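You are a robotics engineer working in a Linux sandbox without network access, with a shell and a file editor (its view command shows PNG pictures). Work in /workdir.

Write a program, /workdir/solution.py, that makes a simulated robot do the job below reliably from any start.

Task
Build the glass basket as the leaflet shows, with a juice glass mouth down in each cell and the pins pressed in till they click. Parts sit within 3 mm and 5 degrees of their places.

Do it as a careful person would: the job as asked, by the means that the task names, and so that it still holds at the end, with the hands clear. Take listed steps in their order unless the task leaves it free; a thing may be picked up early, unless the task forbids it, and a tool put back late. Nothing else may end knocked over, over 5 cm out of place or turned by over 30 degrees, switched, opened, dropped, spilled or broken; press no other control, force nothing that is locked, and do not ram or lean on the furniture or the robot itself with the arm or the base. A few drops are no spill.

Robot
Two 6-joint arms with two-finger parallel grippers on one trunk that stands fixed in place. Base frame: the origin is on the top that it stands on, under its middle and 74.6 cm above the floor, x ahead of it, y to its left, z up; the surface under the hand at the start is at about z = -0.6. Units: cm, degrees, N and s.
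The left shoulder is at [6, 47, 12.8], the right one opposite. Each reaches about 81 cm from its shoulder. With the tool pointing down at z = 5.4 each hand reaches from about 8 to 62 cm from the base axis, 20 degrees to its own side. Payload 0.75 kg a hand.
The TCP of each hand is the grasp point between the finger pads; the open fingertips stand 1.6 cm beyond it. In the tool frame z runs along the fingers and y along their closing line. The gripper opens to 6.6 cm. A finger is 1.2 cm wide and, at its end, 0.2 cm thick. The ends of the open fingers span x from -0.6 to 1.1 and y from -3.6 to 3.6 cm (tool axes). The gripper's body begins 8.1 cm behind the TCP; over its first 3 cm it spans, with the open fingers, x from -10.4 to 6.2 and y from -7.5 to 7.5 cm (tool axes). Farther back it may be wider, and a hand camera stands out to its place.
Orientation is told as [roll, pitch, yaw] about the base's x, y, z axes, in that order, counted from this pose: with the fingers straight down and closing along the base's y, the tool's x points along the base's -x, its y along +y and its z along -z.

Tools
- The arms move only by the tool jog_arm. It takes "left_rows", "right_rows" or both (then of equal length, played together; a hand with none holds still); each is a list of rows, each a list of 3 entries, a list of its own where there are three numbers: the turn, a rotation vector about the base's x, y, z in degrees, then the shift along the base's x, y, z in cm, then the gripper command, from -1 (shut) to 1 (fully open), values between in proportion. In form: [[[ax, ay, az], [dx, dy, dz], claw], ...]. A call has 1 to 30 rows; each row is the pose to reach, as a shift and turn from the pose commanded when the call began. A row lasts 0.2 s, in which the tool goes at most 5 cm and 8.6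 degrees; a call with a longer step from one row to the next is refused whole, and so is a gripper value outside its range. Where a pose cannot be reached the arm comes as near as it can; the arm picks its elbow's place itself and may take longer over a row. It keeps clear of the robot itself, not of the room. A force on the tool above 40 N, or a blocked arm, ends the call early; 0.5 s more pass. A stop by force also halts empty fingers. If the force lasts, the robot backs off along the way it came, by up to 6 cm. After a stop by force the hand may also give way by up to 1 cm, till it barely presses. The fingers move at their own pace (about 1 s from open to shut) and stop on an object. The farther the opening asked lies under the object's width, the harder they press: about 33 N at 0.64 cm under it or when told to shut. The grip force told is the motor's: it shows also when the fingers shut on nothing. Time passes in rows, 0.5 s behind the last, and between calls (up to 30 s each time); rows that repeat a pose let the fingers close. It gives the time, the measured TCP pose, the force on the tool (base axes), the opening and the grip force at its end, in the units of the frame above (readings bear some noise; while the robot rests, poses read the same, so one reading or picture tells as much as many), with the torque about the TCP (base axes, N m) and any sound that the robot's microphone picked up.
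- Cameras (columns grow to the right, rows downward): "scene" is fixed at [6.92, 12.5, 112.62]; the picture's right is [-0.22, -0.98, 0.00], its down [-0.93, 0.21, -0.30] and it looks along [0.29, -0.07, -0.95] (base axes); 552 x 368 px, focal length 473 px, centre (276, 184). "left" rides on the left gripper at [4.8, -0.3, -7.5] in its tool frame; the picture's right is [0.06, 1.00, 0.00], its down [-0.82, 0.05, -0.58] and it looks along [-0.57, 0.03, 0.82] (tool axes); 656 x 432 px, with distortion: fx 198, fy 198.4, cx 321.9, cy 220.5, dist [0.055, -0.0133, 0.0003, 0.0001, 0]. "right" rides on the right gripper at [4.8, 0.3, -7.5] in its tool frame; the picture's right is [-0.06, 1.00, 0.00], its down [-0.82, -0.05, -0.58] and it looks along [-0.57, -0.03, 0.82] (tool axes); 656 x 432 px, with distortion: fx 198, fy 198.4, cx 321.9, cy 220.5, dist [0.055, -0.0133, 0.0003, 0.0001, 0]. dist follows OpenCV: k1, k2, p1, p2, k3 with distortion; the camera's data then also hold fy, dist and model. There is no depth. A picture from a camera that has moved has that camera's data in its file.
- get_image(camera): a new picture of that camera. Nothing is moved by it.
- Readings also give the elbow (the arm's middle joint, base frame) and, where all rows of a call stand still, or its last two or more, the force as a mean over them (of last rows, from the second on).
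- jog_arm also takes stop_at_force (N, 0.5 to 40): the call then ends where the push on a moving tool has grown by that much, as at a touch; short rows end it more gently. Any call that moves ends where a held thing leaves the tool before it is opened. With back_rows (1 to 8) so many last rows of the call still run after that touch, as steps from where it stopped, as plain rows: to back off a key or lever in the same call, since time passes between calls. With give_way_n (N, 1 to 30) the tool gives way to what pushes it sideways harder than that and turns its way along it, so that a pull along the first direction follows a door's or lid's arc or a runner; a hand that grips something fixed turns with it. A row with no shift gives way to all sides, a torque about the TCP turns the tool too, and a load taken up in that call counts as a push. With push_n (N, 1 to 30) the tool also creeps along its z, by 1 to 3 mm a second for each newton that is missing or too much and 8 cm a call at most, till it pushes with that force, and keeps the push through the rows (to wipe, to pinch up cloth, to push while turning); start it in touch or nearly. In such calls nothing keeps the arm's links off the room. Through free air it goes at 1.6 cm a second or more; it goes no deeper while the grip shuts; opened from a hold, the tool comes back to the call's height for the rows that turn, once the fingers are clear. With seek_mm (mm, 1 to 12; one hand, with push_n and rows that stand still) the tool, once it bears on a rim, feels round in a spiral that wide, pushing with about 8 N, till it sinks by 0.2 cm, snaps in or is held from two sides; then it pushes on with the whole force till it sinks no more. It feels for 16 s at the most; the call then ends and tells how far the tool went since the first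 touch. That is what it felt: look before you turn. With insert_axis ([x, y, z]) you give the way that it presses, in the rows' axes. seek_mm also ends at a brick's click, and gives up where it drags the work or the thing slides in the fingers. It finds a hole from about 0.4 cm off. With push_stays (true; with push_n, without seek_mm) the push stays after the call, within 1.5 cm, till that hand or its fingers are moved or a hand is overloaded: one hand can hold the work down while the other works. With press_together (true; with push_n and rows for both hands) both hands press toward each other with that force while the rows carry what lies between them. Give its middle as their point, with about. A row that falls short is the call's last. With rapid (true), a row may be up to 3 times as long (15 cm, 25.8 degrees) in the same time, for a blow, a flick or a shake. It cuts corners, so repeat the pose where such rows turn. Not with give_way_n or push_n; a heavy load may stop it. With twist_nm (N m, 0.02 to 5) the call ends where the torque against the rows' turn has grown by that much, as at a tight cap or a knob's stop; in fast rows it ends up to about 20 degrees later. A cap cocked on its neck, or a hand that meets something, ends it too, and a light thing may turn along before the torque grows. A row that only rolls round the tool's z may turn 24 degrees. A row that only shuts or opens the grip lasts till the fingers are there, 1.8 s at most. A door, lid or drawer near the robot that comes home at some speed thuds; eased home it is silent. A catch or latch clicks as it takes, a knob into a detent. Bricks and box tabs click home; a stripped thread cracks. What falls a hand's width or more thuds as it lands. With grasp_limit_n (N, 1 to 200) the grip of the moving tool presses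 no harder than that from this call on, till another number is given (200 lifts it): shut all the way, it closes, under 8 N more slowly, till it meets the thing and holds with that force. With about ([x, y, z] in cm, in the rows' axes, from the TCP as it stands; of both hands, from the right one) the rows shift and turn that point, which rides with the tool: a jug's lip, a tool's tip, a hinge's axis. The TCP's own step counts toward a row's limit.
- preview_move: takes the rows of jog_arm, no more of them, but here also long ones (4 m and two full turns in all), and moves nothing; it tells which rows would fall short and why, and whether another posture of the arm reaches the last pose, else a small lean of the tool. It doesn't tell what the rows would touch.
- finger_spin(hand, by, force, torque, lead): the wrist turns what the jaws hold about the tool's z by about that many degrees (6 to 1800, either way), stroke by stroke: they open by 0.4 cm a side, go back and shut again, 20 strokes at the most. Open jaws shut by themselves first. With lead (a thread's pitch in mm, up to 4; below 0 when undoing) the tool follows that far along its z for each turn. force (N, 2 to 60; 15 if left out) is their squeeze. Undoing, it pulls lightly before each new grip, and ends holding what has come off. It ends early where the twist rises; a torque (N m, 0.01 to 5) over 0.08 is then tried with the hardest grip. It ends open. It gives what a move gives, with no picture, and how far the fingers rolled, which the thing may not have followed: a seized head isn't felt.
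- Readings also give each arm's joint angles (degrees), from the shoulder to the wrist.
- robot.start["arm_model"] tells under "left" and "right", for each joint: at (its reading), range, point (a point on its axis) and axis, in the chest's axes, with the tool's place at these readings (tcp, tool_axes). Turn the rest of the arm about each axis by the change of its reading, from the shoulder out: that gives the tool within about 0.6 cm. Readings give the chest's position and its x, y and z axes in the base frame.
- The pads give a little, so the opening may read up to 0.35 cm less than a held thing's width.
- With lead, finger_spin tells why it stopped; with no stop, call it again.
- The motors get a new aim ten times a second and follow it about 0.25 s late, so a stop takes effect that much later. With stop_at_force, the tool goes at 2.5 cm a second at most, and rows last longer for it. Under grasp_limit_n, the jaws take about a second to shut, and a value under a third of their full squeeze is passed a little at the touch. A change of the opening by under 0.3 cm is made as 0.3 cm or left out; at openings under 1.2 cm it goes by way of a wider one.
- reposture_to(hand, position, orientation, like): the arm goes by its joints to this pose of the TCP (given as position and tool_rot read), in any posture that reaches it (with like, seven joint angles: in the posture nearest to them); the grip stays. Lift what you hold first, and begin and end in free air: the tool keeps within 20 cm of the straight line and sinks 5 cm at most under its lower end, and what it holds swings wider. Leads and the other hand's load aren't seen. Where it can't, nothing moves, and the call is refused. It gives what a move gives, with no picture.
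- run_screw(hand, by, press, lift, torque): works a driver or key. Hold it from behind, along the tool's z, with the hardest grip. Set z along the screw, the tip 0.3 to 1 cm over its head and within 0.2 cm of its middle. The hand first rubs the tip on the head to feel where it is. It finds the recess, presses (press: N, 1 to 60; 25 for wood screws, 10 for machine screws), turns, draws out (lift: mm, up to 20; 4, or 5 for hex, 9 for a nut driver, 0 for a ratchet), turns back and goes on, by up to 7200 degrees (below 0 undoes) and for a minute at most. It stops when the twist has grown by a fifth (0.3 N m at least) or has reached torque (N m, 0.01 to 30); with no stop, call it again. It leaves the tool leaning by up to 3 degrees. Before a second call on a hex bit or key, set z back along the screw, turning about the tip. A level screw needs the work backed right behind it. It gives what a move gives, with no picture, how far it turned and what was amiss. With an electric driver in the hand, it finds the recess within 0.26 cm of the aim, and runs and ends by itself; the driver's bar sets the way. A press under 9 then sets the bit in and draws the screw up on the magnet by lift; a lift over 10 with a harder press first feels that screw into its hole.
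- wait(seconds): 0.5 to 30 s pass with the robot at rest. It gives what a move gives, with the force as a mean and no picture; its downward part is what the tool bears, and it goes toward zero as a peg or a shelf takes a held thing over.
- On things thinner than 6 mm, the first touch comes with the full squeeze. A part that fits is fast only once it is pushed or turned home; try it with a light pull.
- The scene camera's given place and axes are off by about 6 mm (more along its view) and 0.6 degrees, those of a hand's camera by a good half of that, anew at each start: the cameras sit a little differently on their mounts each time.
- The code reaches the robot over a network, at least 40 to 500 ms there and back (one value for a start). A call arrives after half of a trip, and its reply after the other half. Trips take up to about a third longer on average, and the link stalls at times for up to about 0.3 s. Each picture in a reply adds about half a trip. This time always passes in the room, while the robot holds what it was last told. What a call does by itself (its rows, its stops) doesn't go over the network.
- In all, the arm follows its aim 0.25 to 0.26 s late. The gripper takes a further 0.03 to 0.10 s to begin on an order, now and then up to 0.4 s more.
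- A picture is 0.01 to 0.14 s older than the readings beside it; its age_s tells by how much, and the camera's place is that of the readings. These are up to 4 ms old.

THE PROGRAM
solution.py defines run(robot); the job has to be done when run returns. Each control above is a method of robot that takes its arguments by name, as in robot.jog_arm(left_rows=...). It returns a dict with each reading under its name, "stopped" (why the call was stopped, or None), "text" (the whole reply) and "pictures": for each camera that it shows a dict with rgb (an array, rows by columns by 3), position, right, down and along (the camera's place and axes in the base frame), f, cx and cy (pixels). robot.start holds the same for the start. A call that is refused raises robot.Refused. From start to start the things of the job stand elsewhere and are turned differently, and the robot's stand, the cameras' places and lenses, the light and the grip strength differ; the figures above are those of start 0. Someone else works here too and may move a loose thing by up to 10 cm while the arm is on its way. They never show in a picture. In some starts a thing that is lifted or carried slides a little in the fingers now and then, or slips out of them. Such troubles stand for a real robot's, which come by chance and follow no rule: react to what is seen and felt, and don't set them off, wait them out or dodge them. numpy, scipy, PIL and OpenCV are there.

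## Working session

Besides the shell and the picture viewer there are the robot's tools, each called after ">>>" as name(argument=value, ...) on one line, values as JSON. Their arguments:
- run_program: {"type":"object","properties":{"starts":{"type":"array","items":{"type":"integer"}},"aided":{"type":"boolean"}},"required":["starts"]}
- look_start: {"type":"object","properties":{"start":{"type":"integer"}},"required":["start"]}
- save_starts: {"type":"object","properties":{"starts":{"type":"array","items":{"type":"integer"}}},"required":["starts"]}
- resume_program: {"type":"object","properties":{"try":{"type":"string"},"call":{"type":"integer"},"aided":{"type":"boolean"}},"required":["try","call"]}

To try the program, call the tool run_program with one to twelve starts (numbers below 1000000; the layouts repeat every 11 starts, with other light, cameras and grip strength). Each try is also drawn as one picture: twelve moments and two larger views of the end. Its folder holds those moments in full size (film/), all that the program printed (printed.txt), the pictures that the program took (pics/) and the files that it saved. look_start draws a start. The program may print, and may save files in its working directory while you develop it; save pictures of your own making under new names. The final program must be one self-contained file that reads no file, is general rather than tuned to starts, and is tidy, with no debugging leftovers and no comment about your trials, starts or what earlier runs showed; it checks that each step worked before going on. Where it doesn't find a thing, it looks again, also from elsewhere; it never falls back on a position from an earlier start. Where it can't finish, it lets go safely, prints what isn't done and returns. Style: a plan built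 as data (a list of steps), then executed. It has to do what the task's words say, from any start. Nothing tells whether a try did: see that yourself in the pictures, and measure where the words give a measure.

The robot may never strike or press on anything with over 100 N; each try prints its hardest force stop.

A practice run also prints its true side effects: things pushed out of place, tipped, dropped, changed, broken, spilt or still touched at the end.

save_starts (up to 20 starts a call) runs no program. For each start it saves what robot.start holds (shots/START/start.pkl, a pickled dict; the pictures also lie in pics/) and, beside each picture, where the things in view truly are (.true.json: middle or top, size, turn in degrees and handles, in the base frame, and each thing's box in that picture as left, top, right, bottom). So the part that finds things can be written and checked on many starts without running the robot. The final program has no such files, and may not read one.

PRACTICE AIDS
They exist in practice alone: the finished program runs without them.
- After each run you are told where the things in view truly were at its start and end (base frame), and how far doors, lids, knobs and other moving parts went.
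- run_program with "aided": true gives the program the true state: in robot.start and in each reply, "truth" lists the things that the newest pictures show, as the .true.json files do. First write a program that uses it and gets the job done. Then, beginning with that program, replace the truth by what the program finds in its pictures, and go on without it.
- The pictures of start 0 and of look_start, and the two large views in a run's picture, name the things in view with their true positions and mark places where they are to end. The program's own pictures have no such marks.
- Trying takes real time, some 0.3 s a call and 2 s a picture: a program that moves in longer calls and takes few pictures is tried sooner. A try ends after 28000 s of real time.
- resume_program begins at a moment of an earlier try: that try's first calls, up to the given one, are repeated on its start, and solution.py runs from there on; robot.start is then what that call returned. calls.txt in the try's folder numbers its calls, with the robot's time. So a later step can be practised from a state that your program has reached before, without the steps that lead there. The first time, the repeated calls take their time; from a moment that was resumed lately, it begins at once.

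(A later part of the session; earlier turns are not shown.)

View /workdir/runs/008_start8/film.png

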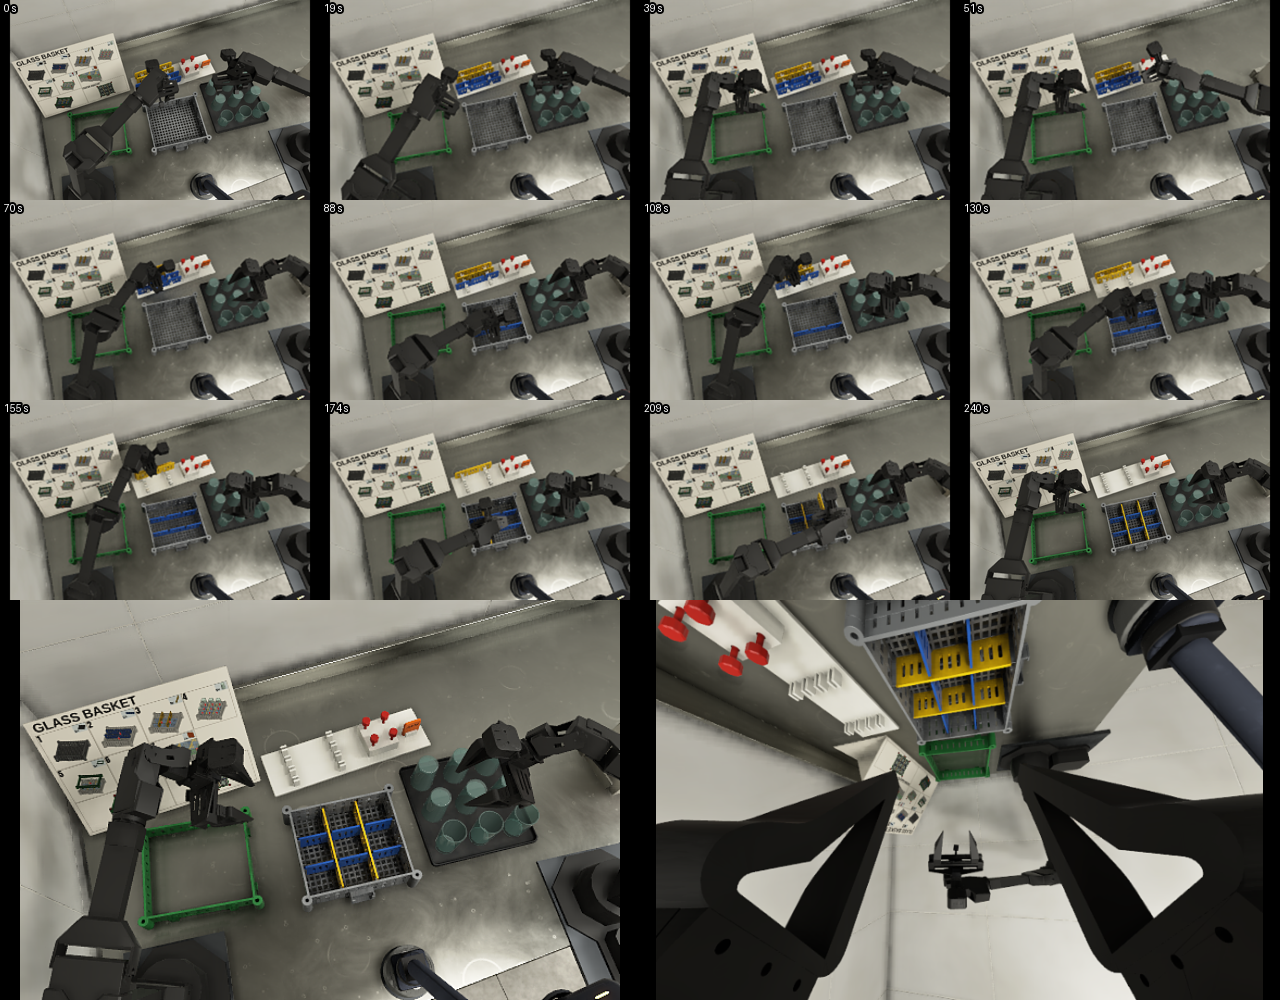

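```bash
cd /workdir && wc -l src/*.py dev/*.py && cat src/a_math.py src/b_shape.py src/c_parts.py
```

```text
    90 src/a_math.py
    87 src/b_shape.py
   159 src/c_parts.py
   169 src/d_vision.py
    72 src/e_belief.py
   171 src/f_arm.py
   163 src/g_scene.py
   105 src/h_moves.py
   138 src/i_steps.py
    61 dev/base0.py
    10 dev/crop.py
    20 dev/e1.py
    32 dev/e2.py
    10 dev/e3.py
    41 dev/e4.py
    10 dev/geo.py
    17 dev/lib.py
    47 dev/m1.py
     9 dev/m2.py
    32 dev/m3.py
     8 dev/m4.py
    63 dev/m5.py
    43 dev/m6.py
    22 dev/m7.py
    16 dev/m8.py
    19 dev/m9.py
    49 dev/off.py
    14 dev/rect.py
    19 dev/rect2.py
     8 dev/s7.py
    23 dev/show.py
    42 dev/t1.py
     8 dev/t2.py
    30 dev/t3.py
    16 dev/t4.py
    19 dev/t5.py
    16 dev/tile.py
    53 dev/trace.py
   110 dev/vis0.py
  2021 total
import math
from collections import defaultdict, namedtuple
from functools import cache
from itertools import product

import cv2
import numpy as np
from scipy.optimize import linear_sum_assignment
from scipy.spatial.transform import Rotation


# ---------------------------------------------------------------- geometry

EX, EY, EZ = np.eye(3)
FINGERS_DOWN = np.diag([-1.0, 1.0, -1.0])


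def rot(vector):
    return cv2.Rodrigues(np.radians(vector))[0]


def rotvec(matrix):
    return np.degrees(Rotation.from_matrix(matrix[:3, :3]).as_rotvec())


def pose(place=(0, 0, 0), axes=np.eye(3)):
    result = np.eye(4)
    result[:3, :3], result[:3, 3] = axes[:3, :3], place
    return result


def flat(x, y, z, yaw=0.0):
    return pose((x, y, z), rot(yaw * EZ))


def inv(frame):
    return pose(-frame[:3, 3] @ frame[:3, :3], frame[:3, :3].T)


def apply(frame, points):
    return np.asarray(points, float) @ frame[:3, :3].T + frame[:3, 3]


def norm(vectors):
    return np.linalg.norm(vectors, axis=-1)


def unit(vectors):
    vectors = np.asarray(vectors, float)
    return vectors / np.maximum(norm(vectors), 1e-9)[..., None]


def bearing(vector):
    return math.degrees(math.atan2(vector[1], vector[0]))


def wrap(angle, period=360.0):
    return (angle + period / 2) % period - period / 2


def lean(frame):
    """The angle between a frame's z and the z that it is given in."""
    return math.degrees(math.acos(np.clip(frame[2, 2], -1, 1)))


def gap_to(goal, frame):
    """The shift and the turn (six numbers) that take frame to goal."""
    return np.r_[goal[:3, 3] - frame[:3, 3], rotvec(goal[:3, :3] @ frame[:3, :3].T)]


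def moved(frame, step, about=None):
    """The frame after a shift and a turn about its origin or another point."""
    about = frame[:3, 3] if about is None else about
    turn = rot(step[3:])
    return pose(about + step[:3] - turn @ about, turn) @ frame


def raised(frame, height):
    return pose(height * EZ) @ frame


def aim(heading, tilt, roll=0.0):
    """Tool axes with the fingers tilted from straight down toward a heading."""
    return rot(heading * EZ) @ rot(-tilt * EY) @ rot(roll * EZ) @ FINGERS_DOWN




def pairwise(items):
    return zip(items, items[1:])
# ---------------------------------------------------------------- shapes

CORNERS = ((1, 1), (-1, 1), (-1, -1), (1, -1))


def spokes(count):
    angles = np.arange(count) * 2 * math.pi / count
    return np.c_[np.cos(angles), np.sin(angles), np.zeros(count)]


class Shape:
    """A solid, as points on its edges (with both faces' normals) and blocks that hide."""

    def __init__(self, colour="grey"):
        self.colour = colour
        self.points, self.face_a, self.face_b = np.zeros((3, 0, 3))
        self.kinds, self.colours = np.zeros((2, 0), "U8")
        self.blocks = np.zeros((0, 4, 4))

    def add(self, other, frame=np.eye(4), edges=True):
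        """Take in another shape, or only what it hides."""
        self.blocks = np.vstack([self.blocks, other.blocks @ inv(frame)])
        if edges:
            self._append(apply(frame, other.points), other.face_a @ frame[:3, :3].T,
                         other.face_b @ frame[:3, :3].T, other.kinds, other.colours)
        return self

    def _append(self, points, face_a, face_b, kinds, colours):
        self.points = np.vstack([self.points, points])
        self.face_a = np.vstack([self.face_a, face_a])
        self.face_b = np.vstack([self.face_b, face_b])
        self.kinds = np.concatenate([self.kinds, kinds])
        self.colours = np.concatenate([self.colours, colours])

    def edge(self, start, end, face_a, face_b, kind="edge", spacing=0.5):
        count = max(1, round(norm(np.subtract(end, start)) / spacing))
        share = (np.arange(count)[:, None] + 0.5) / count
        self._append(start + share * np.subtract(end, start), [unit(face_a)] * count,
                     [unit(face_b)] * count, [kind] * count, [self.colour] * count)

    def outline(self, corners, normal, kind="edge", spacing=0.5, hole=False):
        """The edges round a flat face, or round a hole in it."""
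        corners = np.array(corners, float)
        following = np.roll(corners, -1, axis=0)
        sense = np.sign(np.cross(corners, following).sum(0) @ normal) * (-1 if hole else 1)
        for start, end in zip(corners, following):
            self.edge(start, end, normal, sense * np.cross(end - start, normal), kind, spacing)

    def panel(self, middle, half_u, half_v, normal, kind="edge", spacing=0.5, hole=False):
        self.outline([middle + a * half_u + b * half_v for a, b in CORNERS], normal, kind, spacing, hole)

    def circle(self, middle, radius, normal, kind="edge", count=16, hole=False):
        for out in spokes(count):
            point = middle + radius * out
            self.edge(point, point, normal, -out if hole else out, kind)

    def mantle(self, foot, foot_radius, height, top_radius, count=24, spacing=0.5):
        """A round upright face: only its lines on the silhouette ever show."""
        slope = (foot_radius - top_radius) / height * EZ
        half = rot(180 / count * EZ)
        for out in spokes(count):
            self.edge(foot + foot_radius * out, foot + top_radius * out + height * EZ,
                      half @ out + slope, half.T @ out + slope, "mantle", spacing)

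    def block(self, corner, opposite):
        """Stored as the map onto the cube from -1 to 1, a little undersize."""
        middle, half = np.add(corner, opposite) / 2, np.abs(np.subtract(corner, opposite)) / 2 - 0.02
        self.blocks = np.vstack([self.blocks, [pose(-middle / half, np.diag(1 / half))]])

    def round_block(self, foot, radius, height):
        for half in np.array([[0.92, 0.38, 0], [0.7, 0.7, 0], [0.38, 0.92, 0]]) * radius:
            self.block(foot - half, foot + half + height * EZ)

    def box(self, corner, opposite, spacing=0.5):
        """A block with the edges of its top and its upright edges."""
        middle, half = np.add(corner, opposite) / 2, np.abs(np.subtract(corner, opposite)) / 2
        self.block(corner, opposite)
        self.panel(middle + half * EZ, half * EX, half * EY, EZ, spacing=spacing)
        for a, b in CORNERS:
            self.edge(middle + half * (a, b, -1), middle + half * (a, b, 1), a * EX, b * EY, spacing=spacing)

    def plate(self, outline, thickness, kind="edge", spacing=0.5, hole=False):
        """Both faces of a plate that stands across x, from its (y, z) outline."""
        for side in (1, -1):
            self.outline([(side * thickness / 2, y, z) for y, z in outline], side * EX, kind, spacing, hole)




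# ---------------------------------------------------------------- parts
# A part's origin is the middle of its top as it stands in the finished basket,
# with x pointing away from the tag's pocket. The rack's origin is on the table.

INNER = np.array([9.8, 11.3, 0.0])
POST = np.array([10.6, 12.1, 0.0])
GROOVE = np.array([3.33, 3.83, 0.0])
SIDES = ((EX, EY), (-EX, EY), (EY, EX), (-EY, EX))
WALL, FLOOR, BASKET_HEIGHT, FRAME_HEIGHT, TAB_LENGTH = 0.5, -6.4, 7.0, 4.1, 0.85
DIVIDER_HEIGHT, DIVIDER_THICKNESS = 5.6, 0.4
GLASS_HEIGHT, GLASS_BASE, GLASS_MOUTH, TRAY_FLOOR = 9.0, 2.3, 2.7, 0.6
PIN_HEIGHT, PIN_HEAD, HEAD_RADIUS, SHAFT_RADIUS = 6.8, 1.32, 1.03, 0.31
TAG_HEIGHT, TAG_HALF, TAG_THICKNESS = 5.4, 2.18, 0.6
POCKET = np.array([-11.72, 0.0, -5.1])
RACK_FLOOR, RACK_PITCH, PIN_PITCH = 0.8, 3.0, 5.0
PIN_BLOCK = np.array([4.47, -17.5, 3.97])
TAG_STAND = np.array([3.49, -26.18, RACK_FLOOR])


def walls_shape(colour, height, slot_rows):
    shape = Shape(colour)
    shape.panel(0 * EZ, INNER * EX, INNER * EY, EZ, "rim", 0.4, hole=True)
    for out, along in SIDES:
        inside, outside, half = out * INNER, out * (INNER + WALL), along * INNER
        shape.edge(outside - 0.97 * half, outside + 0.97 * half, EZ, out, "rim", 0.4)
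        shape.block(inside - half - height * EZ, outside + half)
        for share in np.arange(10) - 4.5:
            for top, bottom in slot_rows:
                middle = share * along * (0.1733 * INNER + 0.116) + (top + bottom) / 2 * EZ
                for face, normal in ((outside, out), (inside, -out)):
                    shape.panel(face + middle, 0.25 * along, (top - bottom) / 2 * EZ, normal, "slot", 0.8, hole=True)
    for a, b in CORNERS:
        top = POST * (a, b, 0)
        shape.circle(top, 1.1, EZ, "post", 24)
        shape.circle(top, 0.36, EZ, "post", 12, hole=True)
        shape.round_block(top - height * EZ, 1.1, height)
    return shape


def basket_shape():
    shape = walls_shape("grey", BASKET_HEIGHT, ((-1.14, -2.68), (-3.33, -5.42)))
    for x in (np.arange(14) - 6.5) * 1.3:
        for y in (np.arange(16) - 7.5) * 1.3:
            shape.panel(np.array([x, y, FLOOR]), 0.425 * EX, 0.425 * EY, EZ, "grid", 1, hole=True)
    for out, along in SIDES:
        for middle in (out * INNER + along * GROOVE, out * INNER - along * GROOVE):
            shape.block(middle - 0.6 * along + FLOOR * EZ, middle + 0.6 * along - 0.55 * out - 0.5 * EZ)
    shape.block((-12.4, -2.55, -5.45), (-10.3, 2.55, -2.8))
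    return shape


def frame_shape():
    shape = walls_shape("green", FRAME_HEIGHT, ((-1.22, -3.12),))
    foot = -FRAME_HEIGHT * EZ
    shape.panel(foot, INNER * EX, INNER * EY, -EZ, "rim", 0.4, hole=True)
    for out, along in SIDES:
        outside, half = out * (INNER + WALL), 0.97 * along * INNER
        shape.edge(foot + outside - half, foot + outside + half, -EZ, out, "rim", 0.4)
        for middle in (outside + 6.6 * along, outside - 6.6 * along):
            shape.box(middle - 0.9 * along - 3.06 * EZ, middle + 0.9 * along + 0.47 * out + foot - TAB_LENGTH * EZ)
    for a, b in CORNERS:
        shape.circle(foot + POST * (a, b, 0), 1.1, -EZ, "post", 24)
        shape.mantle(foot + POST * (a, b, 0), 1.1, FRAME_HEIGHT, 1.1)
    return shape


def slab_shape(colour, half, height, thickness, chamfer, notches=()):
    """An upright plate with chamfered corners, and notches in its top edge."""
    shape = Shape(colour)
    end = [(half - chamfer, -height), (half, chamfer - height), (half, -chamfer), (half - chamfer, 0)]
    shape.plate(end + list(notches) + [(-y, z) for y, z in end[::-1]], thickness, spacing=0.35)
    shape.block((-thickness / 2, -half, chamfer - height), (thickness / 2, half, -chamfer))
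    shape.block((-thickness / 2, chamfer - half, -height), (thickness / 2, half - chamfer, 0))
    return shape


def divider_shape(colour, half, slot):
    middle = -DIVIDER_HEIGHT / 2
    notch = ((0.68, 0), (0.28, -0.68), (0.28, middle), (-0.28, middle), (-0.28, -0.68), (-0.68, 0))
    shape = slab_shape(colour, half, DIVIDER_HEIGHT, DIVIDER_THICKNESS, 0.48,
                       [(at + y, z) for at in (slot, -slot) for y, z in notch])
    for cell in np.array([-1, 0, 1]) * (2 * half + 0.2) / 3:
        for y in (cell - 1.4, cell, cell + 1.4):
            shape.plate([(y + 0.3 * a, middle + 1.4 * b) for a, b in CORNERS], DIVIDER_THICKNESS, "slot", 0.9, hole=True)
    return shape


def glass_shape():
    shape = Shape("glass")
    mouth = -GLASS_HEIGHT * EZ
    shape.circle(0 * EZ, GLASS_BASE, EZ, "base", 36)
    shape.circle(mouth, GLASS_MOUTH, -EZ, "mouth", 36)
    shape.mantle(mouth, GLASS_MOUTH, GLASS_HEIGHT, GLASS_BASE, 36)
    shape.round_block(mouth, GLASS_BASE, GLASS_HEIGHT)
    shape.round_block(mouth, (GLASS_BASE + GLASS_MOUTH) / 2, 0.45 * GLASS_HEIGHT)
    return shape


def pin_shape():
    shape = Shape("red")
    shape.circle(0 * EZ, HEAD_RADIUS - 0.08, EZ)
    shape.circle(-PIN_HEAD * EZ, HEAD_RADIUS - 0.08, -EZ)
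    shape.mantle((0.15 - PIN_HEAD) * EZ, HEAD_RADIUS, PIN_HEAD - 0.3, HEAD_RADIUS, spacing=0.3)
    shape.mantle((0.5 - PIN_HEIGHT) * EZ, SHAFT_RADIUS, PIN_HEIGHT - PIN_HEAD - 0.5, SHAFT_RADIUS, spacing=0.3)
    shape.round_block(-PIN_HEAD * EZ, HEAD_RADIUS - 0.08, PIN_HEAD)
    return shape


def rack_shape():
    shape = Shape("white")
    shape.panel(np.array([4.4, -8.98, RACK_FLOOR]), 6.0 * EX, 20.92 * EY, EZ, "plate", 1)
    for x in np.arange(4) * RACK_PITCH:
        for a, b in CORNERS:
            shape.box((x + 0.3 * a, 5.22 * b, RACK_FLOOR), (x + 0.76 * a, 6.78 * b, 3.56))
    shape.colour = "grey"
    shape.box(PIN_BLOCK + (4, 4, 0), PIN_BLOCK - (4, 4, PIN_BLOCK[2] - RACK_FLOOR))
    shape.block(TAG_STAND - (0.7, 1.5, 0), TAG_STAND + (0.7, 1.5, 1.5))
    return shape


def fingertips_shape(gap):
    shape = Shape("dark")
    for side in (1, -1):
        near, far = np.array([[0.86, side * gap / 2, 1.6], [-0.09, side * gap / 2, 1.6]])
        back, slope = near + 0.22 * side * EY, np.array([0.226, 0.36 * side, -1])
        shape.edge(near, far, -side * EY, EZ, spacing=0.12)
        shape.edge(far, far - (0.672, 0, 4), -side * EY, (-1, 0, 0.168), spacing=0.15)
        shape.edge(back + 0.3 * slope, back + 3 * slope, (1, 0, 0.226), (0, side, 0.36), spacing=0.12)
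    return shape


def leaflet_shape():
    sheet, half = Shape("paper"), 21.2
    sheet.edge(-half * EY, half * EY, -EX, 9 * EX - EZ, "foot", 0.4)
    for side in (EY, -EY):
        sheet.edge(half * side, half * side + 10 * EZ, -EX, 9 * EX + side, "side", 0.25)
    sheet.block((0, -half, 0), (1.5, half, 32))
    return Shape().add(sheet, pose(0.2 * EZ, rot(25 * EY)))


@cache
def gripper_shape(gap):
    shape = Shape()
    for side in (1, -1):
        for start, end in pairwise((0, 0.7, 1.4, 2.2, 3.0, 4.0, 5.4)):
            back = (start + end) / 2
            shape.box((-0.09 - 0.168 * back, side * gap / 2, 1.6 - end),
                      (0.86 + 0.226 * back, side * (gap / 2 + 0.22 + 0.36 * back), 1.6 - start), 2)
        shape.box((-2.4, side * gap / 2, -8), (3.3, side * (gap / 2 + 3), -4.5), 2)
    for corner, opposite in (((-2.8, -7.7, -10.7), (3.3, 7.7, -7.8)), ((3, -1.7, -10), (6.4, 1.7, -7.2)),
                             ((-11.5, -2.5, -14.5), (-3, 2.5, -9.5)), ((-3.3, -3.3, -22.5), (3.3, 3.3, -10.5))):
        shape.box(corner, opposite, 2)
    return shape


FOREARM_SHAPE = Shape()
FOREARM_SHAPE.box((-2.5, -3, -28), (2.5, 3, 2.5), 3)
```

```bash
cd /workdir && cat src/d_vision.py src/e_belief.py
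```

```text
# ---------------------------------------------------------------- seeing

REPEATING = ("slot", "grid")
FINGER_OUTLINE = np.array([[-4, 0.3, -6.3], [-1.3, 0, -5.5], [-0.09, 0, 1.6], [0.86, 0, 1.6], [0.86, 0.22, 1.6],
                           [2.1, 2.15, -3.75], [2.3, 4.0, -4], [2.3, 6.5, -4], [-3, 9, -5.5]])
Fit = namedtuple("Fit", "score count pose step information")


def sample(image, pixels):
    grid = pixels.astype(np.float32).reshape(len(pixels), -1, 2)
    return cv2.remap(image, grid, None, cv2.INTER_LINEAR).reshape(pixels.shape[:-1])


def hidden(points, eye, blocks):
    start = blocks[:, :3, :3] @ eye + blocks[:, :3, 3]
    rays = ((points - eye) @ blocks[:, :3, :3].reshape(-1, 3).T).reshape(len(points), len(blocks), 3) + 1e-9
    middle, half = -start / rays, 1 / np.abs(rays)
    enter, leave = (middle - half).max(2), (middle + half).min(2)
    return ((enter < leave) & (enter < 1) & (enter > 0)).any(1)


class View:
    """A hand camera's picture; it holds for as long as that hand rests."""

    def __init__(self, picture, hand):
        self.hand = hand
        self.focal = np.array([picture["f"], picture["fy"]])
        self.centre = np.array([picture["cx"], picture["cy"]]) - 0.5
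        self.dist = picture["dist"][:4]
        rgb = cv2.GaussianBlur(picture["rgb"].astype(np.float32), (0, 0), 0.6)
        fingers = np.zeros(rgb.shape[:2], np.uint8)
        for side in (1, -1):
            outline = (FINGER_OUTLINE + hand.gap / 2 * EY) * (1, side, 1)
            cv2.fillPoly(fingers, [self.pixels(apply(hand.pose, outline)).round().astype(np.int32)], 1)
        self.clear = 1 - cv2.dilate(fingers, np.ones((7, 7))).astype(np.float32)
        plain = rgb[::4, ::4][(fingers[::4, ::4] == 0) & (rgb[::4, ::4].max(2) < 245)] + 1
        self.rgb = rgb / np.median(plain / plain.mean(1, keepdims=True), axis=0)
        self.maps = {}

    def map(self, colour):
        """How much each pixel has of a colour."""
        if colour not in self.maps:
            r, g, b = np.moveaxis(self.rgb, -1, 0) / 130
            self.maps[colour] = {
                "grey": lambda: np.sqrt(1.1 * (r + g + b)),
                "dark": lambda: -np.log(np.maximum(r, g) + 0.06) / 2,
                "white": lambda: np.minimum(r, b),
                "paper": lambda: cv2.morphologyEx(np.minimum(r, b), cv2.MORPH_CLOSE, np.ones((9, 9))) / 2,
                "blue": lambda: b - (r + g) / 2,
                "yellow": lambda: np.minimum(r, 1.3 * g) - b,
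                "green": lambda: g - (r + b) / 2,
                "red": lambda: r - (g + b) / 2,
                "orange": lambda: r - b,
                "glass": lambda: np.maximum(1.5 * (g + b) - 3 * r - 4 * np.maximum(np.abs(g - b) - 0.1, 0), -0.1)}[colour]()
        return self.maps[colour]

    def pixels(self, points):
        camera = self.hand.camera.pose
        points = (points - camera[:3, 3]) @ camera[:3, :3]
        x, y = np.moveaxis(points[..., :2] / np.maximum(points[..., 2:], 0.4 * norm(points)[..., None]), -1, 0)
        k1, k2, p1, p2 = self.dist
        r2 = x * x + y * y
        scale = 1 + r2 * (k1 + k2 * r2) + 2 * (p1 * y + p2 * x)
        return np.stack([x * scale + p2 * r2, y * scale + p1 * r2], -1) * self.focal + self.centre

    def edges(self, shape, frame, fine=True, most=1200):
        """The shape's edge points in view: index, pixel, outward direction, on silhouette, lit from above."""
        camera = inv(frame) @ self.hand.camera.pose
        back = unit(camera[:3, 3] - shape.points)
        shows_a, shows_b = (shape.face_a * back).sum(1) > 0, (shape.face_b * back).sum(1) > 0
        shown = (shows_a != shows_b) | (shows_a & (shape.kinds != "mantle"))
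        shown &= (back @ camera[:3, 2] < -0.41) & (fine | ~np.isin(shape.kinds, REPEATING))
        index = np.flatnonzero(shown)
        if len(index):
            index = index[sample(self.clear, self.pixels(apply(frame, shape.points[index]))) > 0.99]
        if len(index) > most:
            index = index[np.linspace(0, len(index) - 1, most).astype(int)]
        index = index[~hidden(shape.points[index], camera[:3, 3], shape.blocks)]
        points, silhouette = apply(frame, shape.points[index]), shows_a[index] != shows_b[index]
        a, b = shape.face_a[index] @ frame[:3, :3].T, shape.face_b[index] @ frame[:3, :3].T
        swap = b[:, 2:] > a[:, 2:]
        a, b = np.where(swap, b, a), np.where(swap, a, b)
        pixels = self.pixels(points)
        across = unit(self.pixels(points + 0.01 * unit(np.cross(a, b))) - pixels)[:, ::-1] * (1, -1)
        outward = self.pixels(points + 0.01 * np.where(silhouette[:, None], a + b, b - a)) - pixels
        across *= np.sign((outward * across).sum(1))[:, None]
        return index, pixels, across, silhouette, (a[:, 2] > 0.6) & np.where(swap[:, 0], shows_b[index], shows_a[index])

    def contrast(self, fall, colours, silhouette, lit):
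        """How much edge points look as they should, given how a map falls across each."""
        grey = fall(self.map("grey"))
        strength = np.maximum(grey, -np.where(lit, 0.3 * silhouette, 1)[:, None] * grey)
        for colour in set(colours) - {"grey"}:
            mixed = np.maximum(fall(self.map(colour)), 0) * silhouette[:, None]
            mixed += strength * (lit * (1 - 0.5 * silhouette))[:, None]
            strength[colours == colour] = mixed[colours == colour]
        return strength

    def measure(self, shape, frame, reach):
        """Where the shape's edges truly run, sought up to reach pixels to both sides."""
        index, pixels, across, silhouette, lit = self.edges(shape, frame, fine=reach <= 3)
        if not len(index):
            return index, pixels, across, np.zeros(0)
        steps = np.arange(-reach - 1.5, reach + 1.6, 0.5)
        lines, aside = pixels[:, None] + steps[:, None] * across[:, None], across[:, None, ::-1] * (0.8, -0.8)

        def fall(image):
            profile = sample(image, lines + aside) + sample(image, lines - aside)
            return (profile[:, :-4] - profile[:, 4:]) / 2

        strength = self.contrast(fall, shape.colours[index], silhouette, lit) * (sample(self.clear, lines[:, 2:-2]) > 0.5)
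        before, here, after, steps = strength[:, :-2], strength[:, 1:-1], strength[:, 2:], steps[3:-3]
        merit = ((here >= before) & (here > after)) * np.minimum(here, 0.25) * np.exp(-1.4 * (steps / reach) ** 2)
        best = np.arange(len(index)), merit.argmax(1)
        weight = np.clip((here[best] - 0.03) / 0.15, 0, 1) * (merit[best] > 0)
        offset = steps[best[1]] + 0.25 * (after - before)[best] / np.maximum(2 * here - before - after, 1e-6)[best]
        return index, pixels + (offset * (weight > 0))[:, None] * across, across, weight

    def search(self, shape, guesses, span, most=6):
        """Poses on the guesses' level, up to span to their sides, where the outline meets edges."""
        turns, slopes, found = spokes(12)[:, :2], {}, []
        for colour in set(shape.colours):
            image = cv2.GaussianBlur(self.map(colour), (0, 0), 0.8)
            rise = np.stack([cv2.Sobel(image, -1, 1, 0), cv2.Sobel(image, -1, 0, 1)], -1)
            met = (cv2.dilate(np.clip(-rise @ turn / 0.6 - 0.15, 0, 1) * self.clear, np.ones((5, 5))) for turn in turns)
            slopes[colour] = np.stack([np.pad(np.where(self.clear, cv2.GaussianBlur(layer, (0, 0), 1.5), 0.2), 1,
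                                              constant_values=0.2) for layer in met])
        near, far = np.arange(-2.75, 3, 0.5), 6.0 * np.arange(-round(span / 6), round(span / 6) + 1)
        shifts = np.array(list(product(near, near, [0])))
        for guess, x, y in product(guesses, far, far):
            frame = pose((x, y, 0)) @ guess
            index, _, across, silhouette, lit = self.edges(shape, frame, fine=False, most=200)
            useful = np.where(shape.colours[index] == "grey", lit, silhouette)
            index, turn = index[useful], (across[useful] @ turns.T).argmax(1)
            pixels = self.pixels(apply(frame, shape.points[index]) + shifts[:, None]) + 1.5
            column, row = np.moveaxis(np.clip(pixels, 0, np.add(self.clear.shape[::-1], 1)).astype(int), -1, 0)
            total = np.zeros(len(shifts))
            for colour in slopes:
                own = shape.colours[index] == colour
                total += slopes[colour][turn[own], row[:, own], column[:, own]].sum(1)
            found.append((total.max() / (len(index) + 15), pose(shifts[total.argmax()]) @ frame))
        chosen = []
        for _, frame in sorted(found, key=lambda entry: -entry[0]):
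            if len(chosen) < most and all(norm(gap_to(frame, other) / (1.5, 1.5, 1.5, 9, 9, 9)) > 1 for other in chosen):
                chosen.append(frame)
        return chosen

    def fit(self, shape, prior, covariance, step, reaches):
        """Draw a shape onto its edges, from a step off the prior pose and held to that by its covariance."""
        stiffness = np.linalg.inv(covariance)
        for reach in reaches:
            index, targets, across, weight = self.measure(shape, moved(prior, step), reach)
            if len(index) < 6:
                return Fit(0.0, len(index), prior, np.zeros(6), np.zeros((6, 6)))
            for _ in range(3):
                frame = moved(prior, step)
                points = apply(frame, shape.points[index])
                misses = ((targets - self.pixels(points + 0.01 * np.eye(4, 3)[:, None])) * across).sum(2)
                miss, pull = misses[3], (misses[3] - misses[:3]).T * 100
                slope = np.c_[pull, np.radians(np.cross(points - frame[:3, 3], pull))]
                trust = weight / (1 + (4 * miss / reach) ** 2) * min(1, 150 / len(miss)) * (4 / reach) ** 2
                information = slope.T @ (slope * trust[:, None])
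                step = step + np.linalg.solve(information + stiffness, slope.T @ (trust * miss) - stiffness @ step)
        _, kind, counts = np.unique(shape.kinds[index], return_inverse=True, return_counts=True)
        met = np.bincount(kind, np.minimum(1, 2 * weight) * np.exp(-miss ** 2)) / counts
        score = math.exp(np.average(np.log(met + 0.02), weights=np.minimum(counts, 40)))
        return Fit(score, len(index), moved(prior, step), step, information)


# ---------------------------------------------------------------- what is known, and how well

class Belief:
    """One Kalman filter over the errors of the arms, the cameras and the things' poses."""

    def __init__(self):
        self.mean, self.covariance, self.pose = np.zeros(0), np.zeros((0, 0)), np.eye(4)

    def claim(self, count):
        self.mean, self.covariance = np.pad(self.mean, (0, count)), np.pad(self.covariance, (0, count))
        return slice(len(self.mean) - count, len(self.mean))

    def loosen(self, part, spread, keep=1.0):
        spread = np.diag(spread) if np.ndim(spread) == 1 else spread
        self.mean[part] *= keep
        self.covariance[part] *= keep
        self.covariance[:, part] *= keep
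        self.covariance[part, part] += spread @ spread.T

    def sensitivity(self, _point):
        return np.zeros((6, len(self.mean)))

    def doubt(self, sensitivity):
        return sensitivity @ self.covariance @ sensitivity.T + 1e-6 * np.eye(6)

    def learn(self, sensitivity, fit):
        before = self.doubt(sensitivity)
        gain = self.covariance @ sensitivity.T @ np.linalg.inv(before)
        self.mean += gain @ fit.step
        self.covariance -= gain @ (before - np.linalg.inv(np.linalg.inv(before) + fit.information)) @ gain.T
        self.covariance = (self.covariance + self.covariance.T) / 2


def twists(frame, point):
    """How a point shifts and turns with small shifts and turns in a frame's own axes."""
    axes = frame[:3, :3]
    return np.block([[axes, np.radians(np.cross(axes.T, point - frame[:3, 3])).T], [np.zeros((3, 3)), axes]])


class Body:
    """Something whose pose on its base is known only roughly."""

    def __init__(self, belief, base, local, spread):
        self.belief, self.part = belief, belief.claim(6)
        self.settle(base, local, spread)

    def settle(self, base, local, spread):
        self.base, self.rest = base, local
        self.belief.loosen(self.part, spread, keep=0)

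    def put(self, base, frame, spread):
        self.settle(base, inv(base.pose) @ frame, spread)

    def loosen(self, spread, about=None):
        """It may have shifted and turned by so much, in its own axes or another frame's."""
        about = np.eye(4) if about is None else inv(self.pose) @ about
        self.belief.loosen(self.part, twists(about, np.zeros(3)) * spread)

    @property
    def local(self):
        return self.rest @ moved(np.eye(4), self.belief.mean[self.part])

    @property
    def pose(self):
        return self.base.pose @ self.local

    def sensitivity(self, point):
        result = self.base.sensitivity(point)
        result[:, self.part] = twists(pose(self.pose[:3, 3], self.base.pose @ self.rest), point)
        return result
```

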